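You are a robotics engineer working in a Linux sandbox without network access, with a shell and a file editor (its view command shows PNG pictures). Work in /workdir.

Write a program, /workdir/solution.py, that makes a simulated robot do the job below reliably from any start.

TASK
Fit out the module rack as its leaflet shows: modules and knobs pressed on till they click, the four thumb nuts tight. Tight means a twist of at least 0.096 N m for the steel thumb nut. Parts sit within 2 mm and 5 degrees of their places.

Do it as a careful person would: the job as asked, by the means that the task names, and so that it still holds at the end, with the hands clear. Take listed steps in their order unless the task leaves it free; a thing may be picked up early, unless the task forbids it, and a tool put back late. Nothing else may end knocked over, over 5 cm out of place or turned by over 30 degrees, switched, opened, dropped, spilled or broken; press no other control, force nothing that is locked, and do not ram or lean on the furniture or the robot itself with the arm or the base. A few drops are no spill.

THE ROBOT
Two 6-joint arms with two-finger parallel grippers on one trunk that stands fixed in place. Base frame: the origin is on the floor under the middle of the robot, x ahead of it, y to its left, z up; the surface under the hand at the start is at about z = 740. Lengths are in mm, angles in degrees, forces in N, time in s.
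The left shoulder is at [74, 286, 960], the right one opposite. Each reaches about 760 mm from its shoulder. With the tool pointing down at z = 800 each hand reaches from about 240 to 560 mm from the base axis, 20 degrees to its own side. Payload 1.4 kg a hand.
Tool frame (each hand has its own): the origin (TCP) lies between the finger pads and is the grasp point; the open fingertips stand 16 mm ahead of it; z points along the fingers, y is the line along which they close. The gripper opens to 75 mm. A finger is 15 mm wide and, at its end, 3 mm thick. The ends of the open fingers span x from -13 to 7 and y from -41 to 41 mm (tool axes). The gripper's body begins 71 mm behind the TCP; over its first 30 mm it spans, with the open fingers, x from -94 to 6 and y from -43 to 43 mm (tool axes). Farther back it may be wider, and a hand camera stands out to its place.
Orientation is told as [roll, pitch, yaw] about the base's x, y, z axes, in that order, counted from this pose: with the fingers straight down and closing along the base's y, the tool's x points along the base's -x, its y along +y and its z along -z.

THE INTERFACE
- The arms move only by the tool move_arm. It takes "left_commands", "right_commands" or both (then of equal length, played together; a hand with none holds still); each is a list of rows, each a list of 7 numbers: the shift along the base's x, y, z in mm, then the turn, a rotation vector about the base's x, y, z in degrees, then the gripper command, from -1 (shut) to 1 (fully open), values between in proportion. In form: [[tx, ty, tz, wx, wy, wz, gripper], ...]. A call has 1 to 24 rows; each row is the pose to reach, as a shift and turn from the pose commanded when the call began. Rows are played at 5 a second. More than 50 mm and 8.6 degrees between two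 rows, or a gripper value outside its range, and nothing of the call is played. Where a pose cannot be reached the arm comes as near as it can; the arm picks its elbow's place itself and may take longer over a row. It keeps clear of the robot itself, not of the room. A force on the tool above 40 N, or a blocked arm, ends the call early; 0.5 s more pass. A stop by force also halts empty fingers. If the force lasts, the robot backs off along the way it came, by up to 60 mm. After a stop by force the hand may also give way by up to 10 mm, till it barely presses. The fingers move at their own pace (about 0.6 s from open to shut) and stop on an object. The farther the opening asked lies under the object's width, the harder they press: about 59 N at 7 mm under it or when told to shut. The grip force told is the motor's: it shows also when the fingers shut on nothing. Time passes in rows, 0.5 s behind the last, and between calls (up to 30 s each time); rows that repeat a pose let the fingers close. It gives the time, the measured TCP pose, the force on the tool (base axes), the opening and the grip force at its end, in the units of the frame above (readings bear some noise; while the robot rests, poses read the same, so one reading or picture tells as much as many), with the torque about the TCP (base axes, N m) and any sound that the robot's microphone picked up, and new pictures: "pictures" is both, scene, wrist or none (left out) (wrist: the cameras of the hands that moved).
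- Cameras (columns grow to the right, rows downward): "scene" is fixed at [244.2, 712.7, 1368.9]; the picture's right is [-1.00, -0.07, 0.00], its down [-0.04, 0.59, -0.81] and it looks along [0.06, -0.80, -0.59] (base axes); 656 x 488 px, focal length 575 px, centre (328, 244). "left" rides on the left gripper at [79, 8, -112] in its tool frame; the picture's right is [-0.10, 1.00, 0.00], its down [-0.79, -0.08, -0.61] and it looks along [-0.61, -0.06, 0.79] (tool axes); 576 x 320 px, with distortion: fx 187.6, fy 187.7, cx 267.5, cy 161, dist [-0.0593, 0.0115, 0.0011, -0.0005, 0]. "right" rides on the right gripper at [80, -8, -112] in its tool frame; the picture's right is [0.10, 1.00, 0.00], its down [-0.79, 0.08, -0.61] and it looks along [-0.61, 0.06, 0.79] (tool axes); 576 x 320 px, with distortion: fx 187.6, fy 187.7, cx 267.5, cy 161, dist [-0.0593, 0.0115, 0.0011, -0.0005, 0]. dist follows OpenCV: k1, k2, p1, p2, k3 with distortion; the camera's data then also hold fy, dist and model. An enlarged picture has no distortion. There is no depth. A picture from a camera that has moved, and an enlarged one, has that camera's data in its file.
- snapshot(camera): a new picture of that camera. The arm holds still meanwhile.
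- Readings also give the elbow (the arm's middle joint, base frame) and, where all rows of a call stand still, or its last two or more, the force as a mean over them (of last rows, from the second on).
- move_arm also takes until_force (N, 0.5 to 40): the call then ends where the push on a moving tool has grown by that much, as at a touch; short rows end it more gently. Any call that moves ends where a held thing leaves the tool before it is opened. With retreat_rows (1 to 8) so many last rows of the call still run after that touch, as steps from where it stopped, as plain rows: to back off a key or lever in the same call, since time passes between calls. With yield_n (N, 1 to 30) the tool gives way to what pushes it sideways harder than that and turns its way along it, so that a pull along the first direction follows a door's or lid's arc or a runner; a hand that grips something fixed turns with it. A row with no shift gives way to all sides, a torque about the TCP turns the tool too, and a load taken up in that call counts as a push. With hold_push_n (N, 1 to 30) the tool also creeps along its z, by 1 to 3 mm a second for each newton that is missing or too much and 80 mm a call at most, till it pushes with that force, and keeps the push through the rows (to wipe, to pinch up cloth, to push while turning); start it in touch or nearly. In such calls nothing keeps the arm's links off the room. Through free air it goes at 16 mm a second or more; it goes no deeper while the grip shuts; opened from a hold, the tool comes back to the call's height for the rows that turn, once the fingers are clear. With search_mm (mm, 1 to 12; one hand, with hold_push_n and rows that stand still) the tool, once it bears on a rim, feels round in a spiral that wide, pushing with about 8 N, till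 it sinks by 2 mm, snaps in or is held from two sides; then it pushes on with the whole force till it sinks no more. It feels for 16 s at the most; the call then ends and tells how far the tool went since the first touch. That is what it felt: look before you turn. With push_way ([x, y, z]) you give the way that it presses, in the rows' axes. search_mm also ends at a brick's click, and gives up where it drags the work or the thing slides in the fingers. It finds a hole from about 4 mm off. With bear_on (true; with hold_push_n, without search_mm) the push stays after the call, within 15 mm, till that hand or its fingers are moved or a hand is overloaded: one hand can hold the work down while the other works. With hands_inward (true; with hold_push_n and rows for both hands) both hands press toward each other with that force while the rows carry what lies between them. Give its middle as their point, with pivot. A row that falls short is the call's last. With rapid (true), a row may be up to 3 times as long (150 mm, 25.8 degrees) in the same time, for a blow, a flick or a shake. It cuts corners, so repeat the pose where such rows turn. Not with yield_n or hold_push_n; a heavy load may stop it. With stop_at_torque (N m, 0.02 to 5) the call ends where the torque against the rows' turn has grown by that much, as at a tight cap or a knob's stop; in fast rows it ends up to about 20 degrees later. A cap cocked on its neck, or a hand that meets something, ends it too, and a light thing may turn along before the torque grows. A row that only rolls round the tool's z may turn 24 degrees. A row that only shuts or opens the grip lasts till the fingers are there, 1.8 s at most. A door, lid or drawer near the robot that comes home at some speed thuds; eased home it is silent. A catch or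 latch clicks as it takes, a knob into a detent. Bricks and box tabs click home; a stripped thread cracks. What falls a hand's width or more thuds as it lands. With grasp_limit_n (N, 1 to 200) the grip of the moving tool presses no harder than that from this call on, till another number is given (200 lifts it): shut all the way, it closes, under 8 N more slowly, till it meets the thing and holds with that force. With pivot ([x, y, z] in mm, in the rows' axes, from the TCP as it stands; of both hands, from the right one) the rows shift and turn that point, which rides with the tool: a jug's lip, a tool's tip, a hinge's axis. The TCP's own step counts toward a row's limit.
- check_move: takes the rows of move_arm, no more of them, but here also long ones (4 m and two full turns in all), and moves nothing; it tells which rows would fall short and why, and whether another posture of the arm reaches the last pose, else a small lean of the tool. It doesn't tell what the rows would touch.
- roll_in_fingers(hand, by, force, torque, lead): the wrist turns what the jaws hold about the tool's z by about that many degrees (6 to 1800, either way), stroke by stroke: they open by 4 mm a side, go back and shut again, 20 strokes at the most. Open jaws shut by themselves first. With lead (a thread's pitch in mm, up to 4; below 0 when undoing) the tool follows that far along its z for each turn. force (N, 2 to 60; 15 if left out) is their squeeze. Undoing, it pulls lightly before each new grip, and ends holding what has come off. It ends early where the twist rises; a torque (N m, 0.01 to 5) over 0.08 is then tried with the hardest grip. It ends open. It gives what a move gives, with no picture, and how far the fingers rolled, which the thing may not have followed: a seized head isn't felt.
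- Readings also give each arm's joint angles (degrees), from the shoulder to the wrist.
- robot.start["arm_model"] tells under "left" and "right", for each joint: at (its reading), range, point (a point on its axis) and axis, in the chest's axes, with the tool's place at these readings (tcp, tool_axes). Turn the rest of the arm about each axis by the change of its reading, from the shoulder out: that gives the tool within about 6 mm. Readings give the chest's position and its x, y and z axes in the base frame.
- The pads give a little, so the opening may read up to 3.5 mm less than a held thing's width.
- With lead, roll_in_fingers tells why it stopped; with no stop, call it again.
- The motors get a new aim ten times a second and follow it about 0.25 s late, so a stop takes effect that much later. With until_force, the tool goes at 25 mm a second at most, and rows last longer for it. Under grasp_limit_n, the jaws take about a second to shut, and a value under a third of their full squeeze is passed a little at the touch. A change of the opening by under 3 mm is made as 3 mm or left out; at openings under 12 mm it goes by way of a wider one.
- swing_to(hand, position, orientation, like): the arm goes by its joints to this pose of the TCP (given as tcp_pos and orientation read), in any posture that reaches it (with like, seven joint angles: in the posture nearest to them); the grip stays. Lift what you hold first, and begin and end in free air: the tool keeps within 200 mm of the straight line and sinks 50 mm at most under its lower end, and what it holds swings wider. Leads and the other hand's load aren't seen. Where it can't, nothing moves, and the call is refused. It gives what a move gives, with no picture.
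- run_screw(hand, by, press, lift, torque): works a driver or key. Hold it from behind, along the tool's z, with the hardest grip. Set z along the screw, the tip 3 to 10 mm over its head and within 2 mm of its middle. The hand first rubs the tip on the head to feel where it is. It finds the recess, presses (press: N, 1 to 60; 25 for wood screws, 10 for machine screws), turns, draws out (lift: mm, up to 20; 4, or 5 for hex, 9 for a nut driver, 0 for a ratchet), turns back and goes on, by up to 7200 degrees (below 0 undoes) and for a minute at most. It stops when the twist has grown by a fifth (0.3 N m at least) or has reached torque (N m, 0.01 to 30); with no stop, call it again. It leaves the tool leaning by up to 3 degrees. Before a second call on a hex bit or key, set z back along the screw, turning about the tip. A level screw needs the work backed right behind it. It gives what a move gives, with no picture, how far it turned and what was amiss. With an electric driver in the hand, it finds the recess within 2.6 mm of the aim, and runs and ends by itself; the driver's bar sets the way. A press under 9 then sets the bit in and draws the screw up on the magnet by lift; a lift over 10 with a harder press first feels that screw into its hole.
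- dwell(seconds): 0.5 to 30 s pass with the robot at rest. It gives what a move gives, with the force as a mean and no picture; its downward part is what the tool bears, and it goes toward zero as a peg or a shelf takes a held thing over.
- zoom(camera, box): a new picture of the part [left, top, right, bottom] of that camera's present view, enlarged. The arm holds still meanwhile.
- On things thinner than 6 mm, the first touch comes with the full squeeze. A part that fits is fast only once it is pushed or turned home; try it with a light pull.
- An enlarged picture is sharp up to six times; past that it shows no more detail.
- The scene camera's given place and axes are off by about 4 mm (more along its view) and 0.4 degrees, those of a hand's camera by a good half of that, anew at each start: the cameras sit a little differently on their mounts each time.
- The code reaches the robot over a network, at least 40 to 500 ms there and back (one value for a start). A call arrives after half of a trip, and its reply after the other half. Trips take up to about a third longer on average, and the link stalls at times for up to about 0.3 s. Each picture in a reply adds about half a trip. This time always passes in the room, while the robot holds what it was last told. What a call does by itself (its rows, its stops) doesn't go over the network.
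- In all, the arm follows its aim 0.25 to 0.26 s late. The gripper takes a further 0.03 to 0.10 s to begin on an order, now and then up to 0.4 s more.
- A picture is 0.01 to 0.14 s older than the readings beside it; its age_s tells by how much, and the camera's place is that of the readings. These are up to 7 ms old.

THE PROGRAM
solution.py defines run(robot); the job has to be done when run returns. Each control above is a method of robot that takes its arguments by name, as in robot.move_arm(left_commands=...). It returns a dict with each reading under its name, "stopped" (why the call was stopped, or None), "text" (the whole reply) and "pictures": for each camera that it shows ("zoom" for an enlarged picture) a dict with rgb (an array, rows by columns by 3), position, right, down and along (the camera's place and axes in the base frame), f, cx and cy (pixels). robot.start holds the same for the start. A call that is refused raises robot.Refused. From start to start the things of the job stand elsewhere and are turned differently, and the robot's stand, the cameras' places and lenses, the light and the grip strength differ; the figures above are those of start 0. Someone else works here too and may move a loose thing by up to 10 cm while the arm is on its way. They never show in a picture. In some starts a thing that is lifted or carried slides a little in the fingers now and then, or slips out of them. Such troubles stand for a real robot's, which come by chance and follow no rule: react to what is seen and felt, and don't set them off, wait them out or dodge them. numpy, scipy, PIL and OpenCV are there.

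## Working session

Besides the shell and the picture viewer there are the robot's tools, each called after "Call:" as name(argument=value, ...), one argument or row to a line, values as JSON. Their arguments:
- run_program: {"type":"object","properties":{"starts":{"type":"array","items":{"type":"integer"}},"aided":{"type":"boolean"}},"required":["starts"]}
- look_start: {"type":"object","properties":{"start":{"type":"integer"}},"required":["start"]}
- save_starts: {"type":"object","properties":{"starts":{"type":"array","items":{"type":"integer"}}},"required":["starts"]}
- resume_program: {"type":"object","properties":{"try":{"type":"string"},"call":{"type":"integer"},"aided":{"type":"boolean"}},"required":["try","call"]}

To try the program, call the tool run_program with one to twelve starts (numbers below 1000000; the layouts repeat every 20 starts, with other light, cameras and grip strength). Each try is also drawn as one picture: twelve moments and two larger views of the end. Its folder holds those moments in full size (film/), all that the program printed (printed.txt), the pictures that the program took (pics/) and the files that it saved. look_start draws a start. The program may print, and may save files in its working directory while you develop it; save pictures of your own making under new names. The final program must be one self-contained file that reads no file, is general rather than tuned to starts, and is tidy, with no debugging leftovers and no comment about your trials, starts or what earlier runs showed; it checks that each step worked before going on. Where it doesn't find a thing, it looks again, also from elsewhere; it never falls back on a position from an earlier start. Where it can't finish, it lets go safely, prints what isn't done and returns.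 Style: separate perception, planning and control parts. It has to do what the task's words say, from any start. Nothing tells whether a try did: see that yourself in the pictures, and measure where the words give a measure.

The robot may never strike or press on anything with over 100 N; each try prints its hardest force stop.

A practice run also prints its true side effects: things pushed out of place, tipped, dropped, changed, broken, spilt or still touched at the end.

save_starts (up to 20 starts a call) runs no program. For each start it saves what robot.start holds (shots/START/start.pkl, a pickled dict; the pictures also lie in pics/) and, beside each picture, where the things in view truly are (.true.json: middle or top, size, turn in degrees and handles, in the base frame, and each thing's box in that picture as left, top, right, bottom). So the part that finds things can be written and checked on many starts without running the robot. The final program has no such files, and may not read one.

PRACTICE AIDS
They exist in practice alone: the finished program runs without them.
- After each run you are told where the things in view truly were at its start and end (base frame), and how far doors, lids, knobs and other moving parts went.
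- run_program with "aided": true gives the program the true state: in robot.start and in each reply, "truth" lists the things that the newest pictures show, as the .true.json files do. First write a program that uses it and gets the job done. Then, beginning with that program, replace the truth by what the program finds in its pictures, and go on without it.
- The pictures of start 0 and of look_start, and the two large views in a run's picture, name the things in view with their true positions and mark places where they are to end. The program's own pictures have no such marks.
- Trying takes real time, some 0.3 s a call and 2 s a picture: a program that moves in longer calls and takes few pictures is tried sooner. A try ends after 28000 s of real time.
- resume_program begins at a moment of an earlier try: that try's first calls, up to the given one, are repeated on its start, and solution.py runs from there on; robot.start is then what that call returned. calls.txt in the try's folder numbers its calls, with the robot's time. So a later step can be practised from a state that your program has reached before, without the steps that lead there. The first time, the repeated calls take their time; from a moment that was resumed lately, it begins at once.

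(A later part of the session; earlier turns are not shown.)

```bash
cd /workdir && wc -l src/*.py tmp/dev.py tmp/lib.py && cat build.sh && cat src/p0_geom.py src/p1_shape.py
```

```text
   182 src/p0_geom.py
   198 src/p1_shape.py
   215 src/p2_view.py
   287 src/p3_world.py
   222 src/p4_find.py
   180 src/p5_terrain.py
   270 src/p6_plan.py
   197 src/p7_arm.py
   246 src/p8_scout.py
    49 tmp/dev.py
    44 tmp/lib.py
  2090 total
#!/bin/bash
# build.sh [dev files...] : concatenates the parts (and dev files) into solution.py
cd /workdir; cat src/p[0-9]*.py "$@" > solution.py; python3 -c "import solution" && wc -l solution.py
"""Fits out the module rack as its leaflet shows.

Sections: geometry and kinematics, shapes of the things, perception, planning, control, and the job.
Lengths are in mm and angles in radians, unless a name or a comment says degrees. A pose is a 4 x 4 matrix.
"""
import contextlib
import copy
import functools
import itertools
from collections import namedtuple

import cv2
import numpy as np
from scipy.spatial.transform import Rotation

# ======================================================================================================
# Geometry and kinematics
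# ======================================================================================================

DEG = np.pi / 180
EX, EY, EZ = np.eye(3)
HANDS = ("left", "right")
SIDE = {"left": 1.0, "right": -1.0}


def rot(vector):
    return cv2.Rodrigues(np.asarray(vector, float))[0]


def rotvec(matrix):
    return Rotation.from_matrix(matrix).as_rotvec()


def unit(v):
    return v / (np.linalg.norm(v, axis=-1, keepdims=True) + 1e-12)


def pose(p=(0, 0, 0), R=np.eye(3)):
    T = np.eye(4)
    T[:3, :3], T[:3, 3] = R, p
    return T


def inverse(T):
    return pose(-T[:3, :3].T @ T[:3, 3], T[:3, :3].T)


def carry(T, points):
    return np.asarray(points, float) @ T[:3, :3].T + T[:3, 3]


def carry_all(poses, points):
    return points @ poses[:, :3, :3].transpose(0, 2, 1) + poses[:, None, :3, 3]


def poses_of(points, axes):
    poses = np.tile(np.eye(4), (len(axes), 1, 1))
    poses[:, :3, :3], poses[:, :3, 3] = axes, points
    return poses


def shifted(T, shift):
    """A pose, or a stack of them, moved without turning."""
    T = T.copy()
    T[..., :3, 3] += shift
    return T


def nudged(T, twist):
    """The pose shifted by twist[:3] and turned about its own origin by twist[3:], both in the outer axes."""
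    return pose(T[:3, 3] + twist[:3], rot(twist[3:]) @ T[:3, :3])


def twist_to(A, B):
    return np.r_[B[:3, 3] - A[:3, 3], rotvec(B[:3, :3] @ A[:3, :3].T)]


def skew(v):
    return np.array([[0, -v[2], v[1]], [v[2], 0, -v[0]], [-v[1], v[0], 0]])


def lever(offset):
    """Turns a twist about one point into the same twist about a point that lies offset from it."""
    M = np.eye(6)
    M[:3, 3:] = -skew(offset)
    return M


def angle_between(a, b):
    return np.arccos(np.clip(unit(a) @ unit(b), -1, 1))


def turn_onto(a, b):
    """The shortest turn that takes direction a to direction b."""
    axis = np.cross(a, b)
    if np.linalg.norm(axis) < 1e-9:
        axis = np.cross(a, EX if abs(unit(a)[0]) < 0.9 else EY)
    return rot(unit(axis) * angle_between(a, b))


def wrapped(angle):
    return (angle + np.pi) % (2 * np.pi) - np.pi


def rots(axis, angles):
    """Turns about one coordinate axis (0, 1 or 2), for an array of angles."""
    angles = np.asarray(angles, float)
    i, j = (axis + 1) % 3, (axis + 2) % 3
    R = np.zeros(angles.shape + (3, 3))
    R[..., axis, axis] = 1
    R[..., i, i] = R[..., j, j] = np.cos(angles)
    R[..., j, i] = np.sin(angles)
    R[..., i, j] = -R[..., j, i]
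    return R


TOOL_DOWN = np.diag([-1.0, 1.0, -1.0])
TOOL_ON_WRIST = np.array([[0, 0, 1.0], [0, 1, 0], [-1, 0, 0]])
TCP_FROM_WRIST = np.array([44.0, 0.0, 166.3])
SHOULDER_OUT, SHOULDER_Z, UPPER_ARM, FOREARM, FOREARM_RISE, WRIST = 20.0, 960.0, 264.0, 245.0, 60.0, 74.0
# The joint ranges, less a reserve; the elbow is kept short of full stretch.
JOINT_LOW = np.array([-140, -84, -66, -86, -84, -115]) * DEG
JOINT_HIGH = np.array([140, 114, 82, 86.5, 84, 115]) * DEG


def tool_axes(yaw, tilt):
    """Tool axes with a level closing line. A positive tilt lowers the camera's side of the hand."""
    return rots(2, yaw) @ rots(1, -np.asarray(tilt, float)) @ TOOL_DOWN


def arm_base(hand):
    return np.array([60.0, 300.0 * SIDE[hand], 0.0])


def joint_frames(hand, q):
    """A point on each joint's axis, the axes, and the tool's pose."""
    turn = rots(2, q[0])
    upper, fore, wrist = (turn @ rots(1, a) for a in np.cumsum(q[1:4]))
    hand_axes = wrist @ rots(2, q[4])
    R = hand_axes @ rots(0, q[5]) @ TOOL_ON_WRIST
    foot = arm_base(hand) + SHOULDER_Z * EZ
    shoulder = foot + SHOULDER_OUT * turn[:, 0]
    elbow = shoulder + UPPER_ARM * upper[:, 2]
    fore_end = elbow + fore @ [FOREARM, 0, FOREARM_RISE]
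    centre = fore_end + WRIST * wrist[:, 0]
    points = np.array([foot, shoulder, elbow, fore_end, centre, centre])
    axes = np.array([EZ, turn[:, 1], turn[:, 1], turn[:, 1], wrist[:, 2], hand_axes[:, 0]])
    return points, axes, pose(centre + R @ TCP_FROM_WRIST, R)


def forward(hand, q):
    return joint_frames(hand, q)[2]


def jacobian(hand, q):
    points, axes, T = joint_frames(hand, q)
    return np.hstack([np.cross(axes, T[:3, 3] - points), axes]).T


def joints_for(hand, T):
    """Joint angles for one tool pose or a stack of them; NaN where the arm is too short."""
    R = T[..., :3, :3]
    centre = T[..., :3, 3] - R @ TCP_FROM_WRIST - arm_base(hand)
    q0 = np.arctan2(centre[..., 1], centre[..., 0])
    M = rots(2, -q0) @ R @ TOOL_ON_WRIST.T
    pitch = np.arctan2(-M[..., 2, 0], M[..., 0, 0])
    pitch = np.where(pitch < -np.pi / 2, pitch + 2 * np.pi, pitch)
    out = np.hypot(centre[..., 0], centre[..., 1]) - WRIST * np.cos(pitch) - SHOULDER_OUT
    up = centre[..., 2] + WRIST * np.sin(pitch) - SHOULDER_Z
    lower = np.hypot(FOREARM, FOREARM_RISE)
    cosine = (out ** 2 + up ** 2 - UPPER_ARM ** 2 - lower ** 2) / (2 * UPPER_ARM * lower)
    bend = np.arccos(np.where(np.abs(cosine) <= 1, cosine, np.nan))
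    q1 = np.arctan2(out, up) - np.arctan2(lower * np.sin(bend), UPPER_ARM + lower * np.cos(bend))
    q2 = bend + np.arctan2(FOREARM_RISE, FOREARM) - np.pi / 2
    return np.stack([q0, q1, q2, pitch - q1 - q2, np.arcsin(np.clip(M[..., 1, 0], -1, 1)),
                     np.arctan2(-M[..., 1, 2], M[..., 1, 1])], -1)


def joint_room(q):
    """How far the nearest joint is from its end; negative out of reach."""
    return np.nan_to_num(np.minimum(q - JOINT_LOW, JOINT_HIGH - q).min(-1), nan=-1.0)


# ======================================================================================================
# Shapes of the things
# ======================================================================================================

MATERIALS = ("any", "red", "blue", "yellow", "green", "brown", "wood", "grey", "dark", "steel")
MATERIAL = {name: k for k, name in enumerate(MATERIALS)}


class Shape:
    """A union of six-sided blocks and upright cylinders, with the edges by which it is found in a picture."""

    def __init__(self):
        self.planes, self.block_material, self.corners = [], [], []
        self.cylinders, self.cylinder_material = [], []
        self.lines, self.rings, self.flanks = [], [], []

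    def block(self, bottom, top, material, edges="all", fillet=0.0):
        """A block between two rectangles, each given as (x0, x1, y0, y1, z)."""
        v = np.array([[r[i], r[j], r[4]] for r in (bottom, top) for i, j in ((0, 2), (1, 2), (1, 3), (0, 3))], float)
        faces = [(3, 2, 1, 0), (4, 5, 6, 7)] + [(i, (i + 1) % 4, (i + 1) % 4 + 4, i + 4) for i in range(4)]
        normals = unit(np.array([np.cross(v[f[2]] - v[f[0]], v[f[3]] - v[f[1]]) for f in faces]))
        self.planes.append(np.c_[normals, [n @ v[f[0]] for n, f in zip(normals, faces)]])
        self.block_material.append(MATERIAL[material])
        self.corners.append(v)
        wanted = {"all": range(6), "none": [], "top": [1], "front": [5]}[edges]
        for a, b in itertools.combinations(range(6), 2):
            shared = sorted(set(faces[a]) & set(faces[b]))
            if len(shared) == 2 and (a in wanted or b in wanted):
                self.lines.append(np.r_[v[shared[0]], v[shared[1]], normals[a], normals[b], fillet])
        return self

    def box(self, x, y, z, material, edges="all", fillet=0.0):
        x, y = sorted(x), sorted(y)
        return self.block((*x, *y, z[0]), (*x, *y, z[1]), material, edges, fillet)

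    def cylinder(self, x, y, radius, z, material, edges=("top", "flank", "bottom")):
        self.cylinders.append((x, y, radius, z[0], z[1]))
        self.cylinder_material.append(MATERIAL[material])
        self.rings += [(x, y, radius, height) for name, height in zip(("bottom", "top"), z) if name in edges]
        if "flank" in edges:
            self.flanks.append((x, y, radius, z[0], z[1]))
        return self

    def done(self, spacing=6.0):
        self.planes = np.array(self.planes).reshape(-1, 6, 4)
        self.cylinders = np.array(self.cylinders, float).reshape(-1, 5)
        self.lines = np.array(self.lines).reshape(-1, 13)
        self.materials = np.array(self.block_material + self.cylinder_material)
        self.skin = self.surface(spacing)
        self.low, self.high = self.skin.min(0), self.skin.max(0)
        self.middle = (self.low + self.high) / 2
        self.radius = np.linalg.norm(self.skin - self.middle, axis=1).max() + 0.5
        return self

    def surface(self, spacing):
        """Points on the faces of all the solids."""
        def steps(length):
            return np.linspace(0, 1, 1 + int(np.ceil(length / spacing + 1e-9)))

        points = []
        for v in self.corners:
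            v = v[[0, 1, 3, 2, 4, 5, 7, 6]].reshape(2, 2, 2, 3)
            grid = np.stack(np.meshgrid(*(steps(np.linalg.norm(np.diff(v, axis=k), axis=3).max()) for k in range(3))), -1)
            grid = grid[(grid % 1 == 0).any(-1)]
            points.append(np.einsum("in,jn,kn,ijkc->nc", *(np.array([1 - u, u]) for u in grid.T), v))
        for x, y, radius, z0, z1 in self.cylinders:
            rings = [(radius, z) for z in z0 + (z1 - z0) * steps(z1 - z0)]
            for r, z in rings + [(r, z) for r in radius * steps(radius)[:-1] for z in (z0, z1)]:
                angles = 2 * np.pi * steps(4 * np.pi * r)[1:]
                points.append(np.c_[x + r * np.cos(angles), y + r * np.sin(angles), z + 0 * angles])
        return np.vstack(points)

    def hits(self, origin, rays):
        """For unit rays from one point: the distance to the first hit, and that solid's number."""
        with np.errstate(divide="ignore", invalid="ignore"):
            rate = (rays @ self.planes[:, :, :3].reshape(-1, 3).T).reshape(len(rays), len(self.planes), 6)
            t = (self.planes[:, :, 3] - self.planes[:, :, :3] @ origin) / rate
            enter, leave = np.where(rate < 0, t, -np.inf).max(2), np.where(rate >= 0, t, np.inf).min(2)
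            x, y, radius, z0, z1 = self.cylinders.T
            a = rays[:, :1] ** 2 + rays[:, 1:2] ** 2
            b = rays[:, :1] * (origin[0] - x) + rays[:, 1:2] * (origin[1] - y)
            root = np.sqrt(b * b - a * ((origin[0] - x) ** 2 + (origin[1] - y) ** 2 - radius ** 2))
            t0, t1 = (z0 - origin[2]) / rays[:, 2:], (z1 - origin[2]) / rays[:, 2:]
            enter = np.hstack([enter, np.maximum((-b - root) / a, np.minimum(t0, t1))])
            leave = np.hstack([leave, np.minimum((-b + root) / a, np.maximum(t0, t1))])
            enter = np.where((enter <= leave) & (enter > 0), enter, np.inf)
        return enter.min(1), enter.argmin(1)

    def edge_points(self, eye, spacing):
        """Points on the edges that face the eye, their tangents, and the step from a sharp edge to its fillet."""
        points, tangents, steps = [np.zeros((0, 3))], [np.zeros((0, 3))], [np.zeros((0, 3))]
        for line in self.lines:
            a, b, n1, n2, fillet = line[:3], line[3:6], line[6:9], line[9:12], line[12]
            facing, length = (int(n1 @ (eye - a) > 0) + int(n2 @ (eye - a) > 0)), np.linalg.norm(b - a)
            count = int(length / spacing)
            if facing == 0 or count == 0 or (facing == 2 and fillet > 0):
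                continue
            p = a + np.outer((np.arange(count) + 0.5) / count, b - a)
            outward = unit(np.cross(b - a, eye - a))
            outward *= np.sign(outward @ (n1 + n2))
            points.append(p)
            tangents.append(np.tile((b - a) / length, (count, 1)))
            steps.append(np.tile(fillet * (outward - n1 - n2), (count, 1)))
        for x, y, radius, z in self.rings:
            angles = np.linspace(0, 2 * np.pi, max(8, int(9 * radius / spacing)), endpoint=False)
            outward = np.c_[np.cos(angles), np.sin(angles), 0 * angles]
            points.append([x, y, z] + radius * outward)
            tangents.append(outward @ skew(EZ).T)
            steps.append(0 * outward)
        for x, y, radius, z0, z1 in self.flanks:
            count = max(1, int(1.4 * (z1 - z0) / spacing))
            heights = z0 + (z1 - z0) * (np.arange(count) + 0.5) / count
            toward = np.arctan2(eye[1] - y, eye[0] - x)
            half = np.arccos(min(1.0, radius / np.hypot(eye[0] - x, eye[1] - y)))
            for a in (toward - half, toward + half):
                points.append([x + radius * np.cos(a), y + radius * np.sin(a), 0] + np.outer(heights, EZ))
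                tangents.append(np.tile(EZ, (count, 1)))
                steps.append(np.zeros((count, 3)))
        return np.vstack(points), np.vstack(tangents), np.vstack(steps)


TABLE_Z, BOARD_Z = 740.0, 750.0
COLOURS = ("red", "blue", "yellow", "green")
SLOT_Y = dict(zip(COLOURS, (63.0, 21.0, -21.0, -63.0)))
SEAT_Z, STUD_TOP = 12.7, 74.0                                      # in the rack, above the board
PANEL_Z, SHAFT_TOP, HOLE_X, HANDLE_X = 53.0, 66.5, -60.0, 7.0      # in a module, from the middle of its underside
KNOB_Z, SHAFT_X = 54.8, {"large": -26.0, "small": 46.0}
RADIUS = {"large": 10.6, "small": 7.75, "nut": 9.15}
HEIGHT = {"large": 17.3, "small": 17.3, "nut": 12.8}
BOARD_HALF = np.array([164.4, 319.3])
# Cross-sections of a finger from its root to its tip: x0, x1, y0, y1 (outward from the pad) and z.
FINGER = np.array([[-90, 5.2, 4.35, 26.8, -65], [-54, 5.3, 2.3, 21.8, -45], [-34, 5.4, 0.5, 12.9, -25],
                   [-21.4, 5.3, -0.25, 6.7, -8], [-13.5, 5.4, -0.3, 5, 4], [-6, 5.7, 0.2, 2.5, 15]])
FINGERTIP_Z, FINGERTIP_HALF, GRIP_POINT = 16.0, 6.2, np.array([-1.0, 0.0, 11.0])       # in the tool frame


def module_shape(colour):
    shape = Shape().box((-67.8, 67.8), (-20.1, 20.1), (50.1, PANEL_Z), colour)
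    shape.box((-49.75, 49.75), (-18.6, 18.6), (6.1, 50.1), colour)
    for k in (-1, 1):
        shape.block((*sorted((21 * k, 48 * k)), -16.8, 16.8, 0), (*sorted((19 * k, 49.75 * k)), -18.6, 18.6, 6.1), colour)
    shape.box((HANDLE_X - 3.9, HANDLE_X + 3.9), (-12.9, 12.9), (PANEL_Z, 72.9), "steel", fillet=1.5)
    print_z = (PANEL_Z - 0.1, PANEL_Z + 0.03)
    shape.cylinder(HOLE_X, 0, 3.35, print_z, "any", ["top"])
    for x, dial in ((SHAFT_X["large"], 15.45), (SHAFT_X["small"], 13.45)):
        shape.cylinder(x, 0, dial, print_z, "dark", ["top"])
        shape.cylinder(x, 0, 4.6, (PANEL_Z, KNOB_Z), "steel", ["top"])
        shape.cylinder(x, 0, 3.0, (KNOB_Z, 65.3), "steel", ["top", "flank"])
    return shape.done()


def rack_shape():
    shape = Shape().box((-50.9, 50.9), (-84, 84), (0, 10), "grey", "none")
    for k in (-1, 1):
        shape.box((-70.9, 70.9), (84 * k, 98 * k), (4.8, 65.4), "brown", fillet=2)
        shape.box((50.9 * k, 68.8 * k), (-84, 84), (0, 62), "grey")
    for y in (-42, 0, 42):
        shape.box((-50.9, 50.9), (y - 1.5, y + 1.5), (0, 58), "grey", "top")
    for colour, y in SLOT_Y.items():
        shape.cylinder(HOLE_X, y, 2.2, (62, STUD_TOP), "steel", ["top", "flank"])
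        shape.box((-69.2, -68.8), (y - 16.1, y + 16.1), (44, 58), colour, "front")
        shape.box((-18, 18), (y - 11.8, y + 11.8), (10, 16.8), "green", "top")
    return shape.done()


def knob_shape(size, colour):
    radius, height = RADIUS[size], HEIGHT[size]
    shape = Shape().cylinder(0, 0, radius, (0, height - 1.25), colour)
    shape.cylinder(0, 0, radius - 1.25, (height - 1.25, height - 0.1), colour, [])
    shape.cylinder(0, 0, 0.615 * radius, (height - 0.1, height), "steel", ["top"])
    return shape.cylinder(0, 0, 3.2, (-0.03, 0), "dark", ["bottom"]).done()


def nut_shape():
    shape = Shape().cylinder(0, 0, RADIUS["nut"], (3.6, HEIGHT["nut"]), "steel")
    shape.cylinder(0, 0, 6.6, (0, 3.6), "steel", ["flank", "bottom"])
    return shape.cylinder(0, 0, 2.5, (-0.03, HEIGHT["nut"] + 0.03), "any", ["top", "bottom"]).done()


def board_shape():
    x, y = np.outer(BOARD_HALF, [-1, 1])
    shape = Shape().box(x, y, (-0.1, 0), "grey", "top").box(x, y, (-10, -0.1), "any", "none")
    return shape.box((-200, 220), (-345, 345), (-40, -10), "wood", "none").done()


def finger_blocks(shape, opening, sides=(-1, 1), sections=slice(None)):
    for k in sides:
        cuts = [(x0, x1, *sorted((k * (opening / 2 + y0), k * (opening / 2 + y1))), z)
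                for x0, x1, y0, y1, z in FINGER[sections]]
        for root, tip in zip(cuts, cuts[1:]):
            shape.block(root, tip, "dark", "all" if root[4] > -30 else "none", fillet=1e-3)
    return shape


def hand_shape(opening):
    """The gripper as its own camera sees it."""
    return finger_blocks(Shape(), opening).box((-94, 12), (-46, 46), (-101, -66), "dark", "none").done()
```

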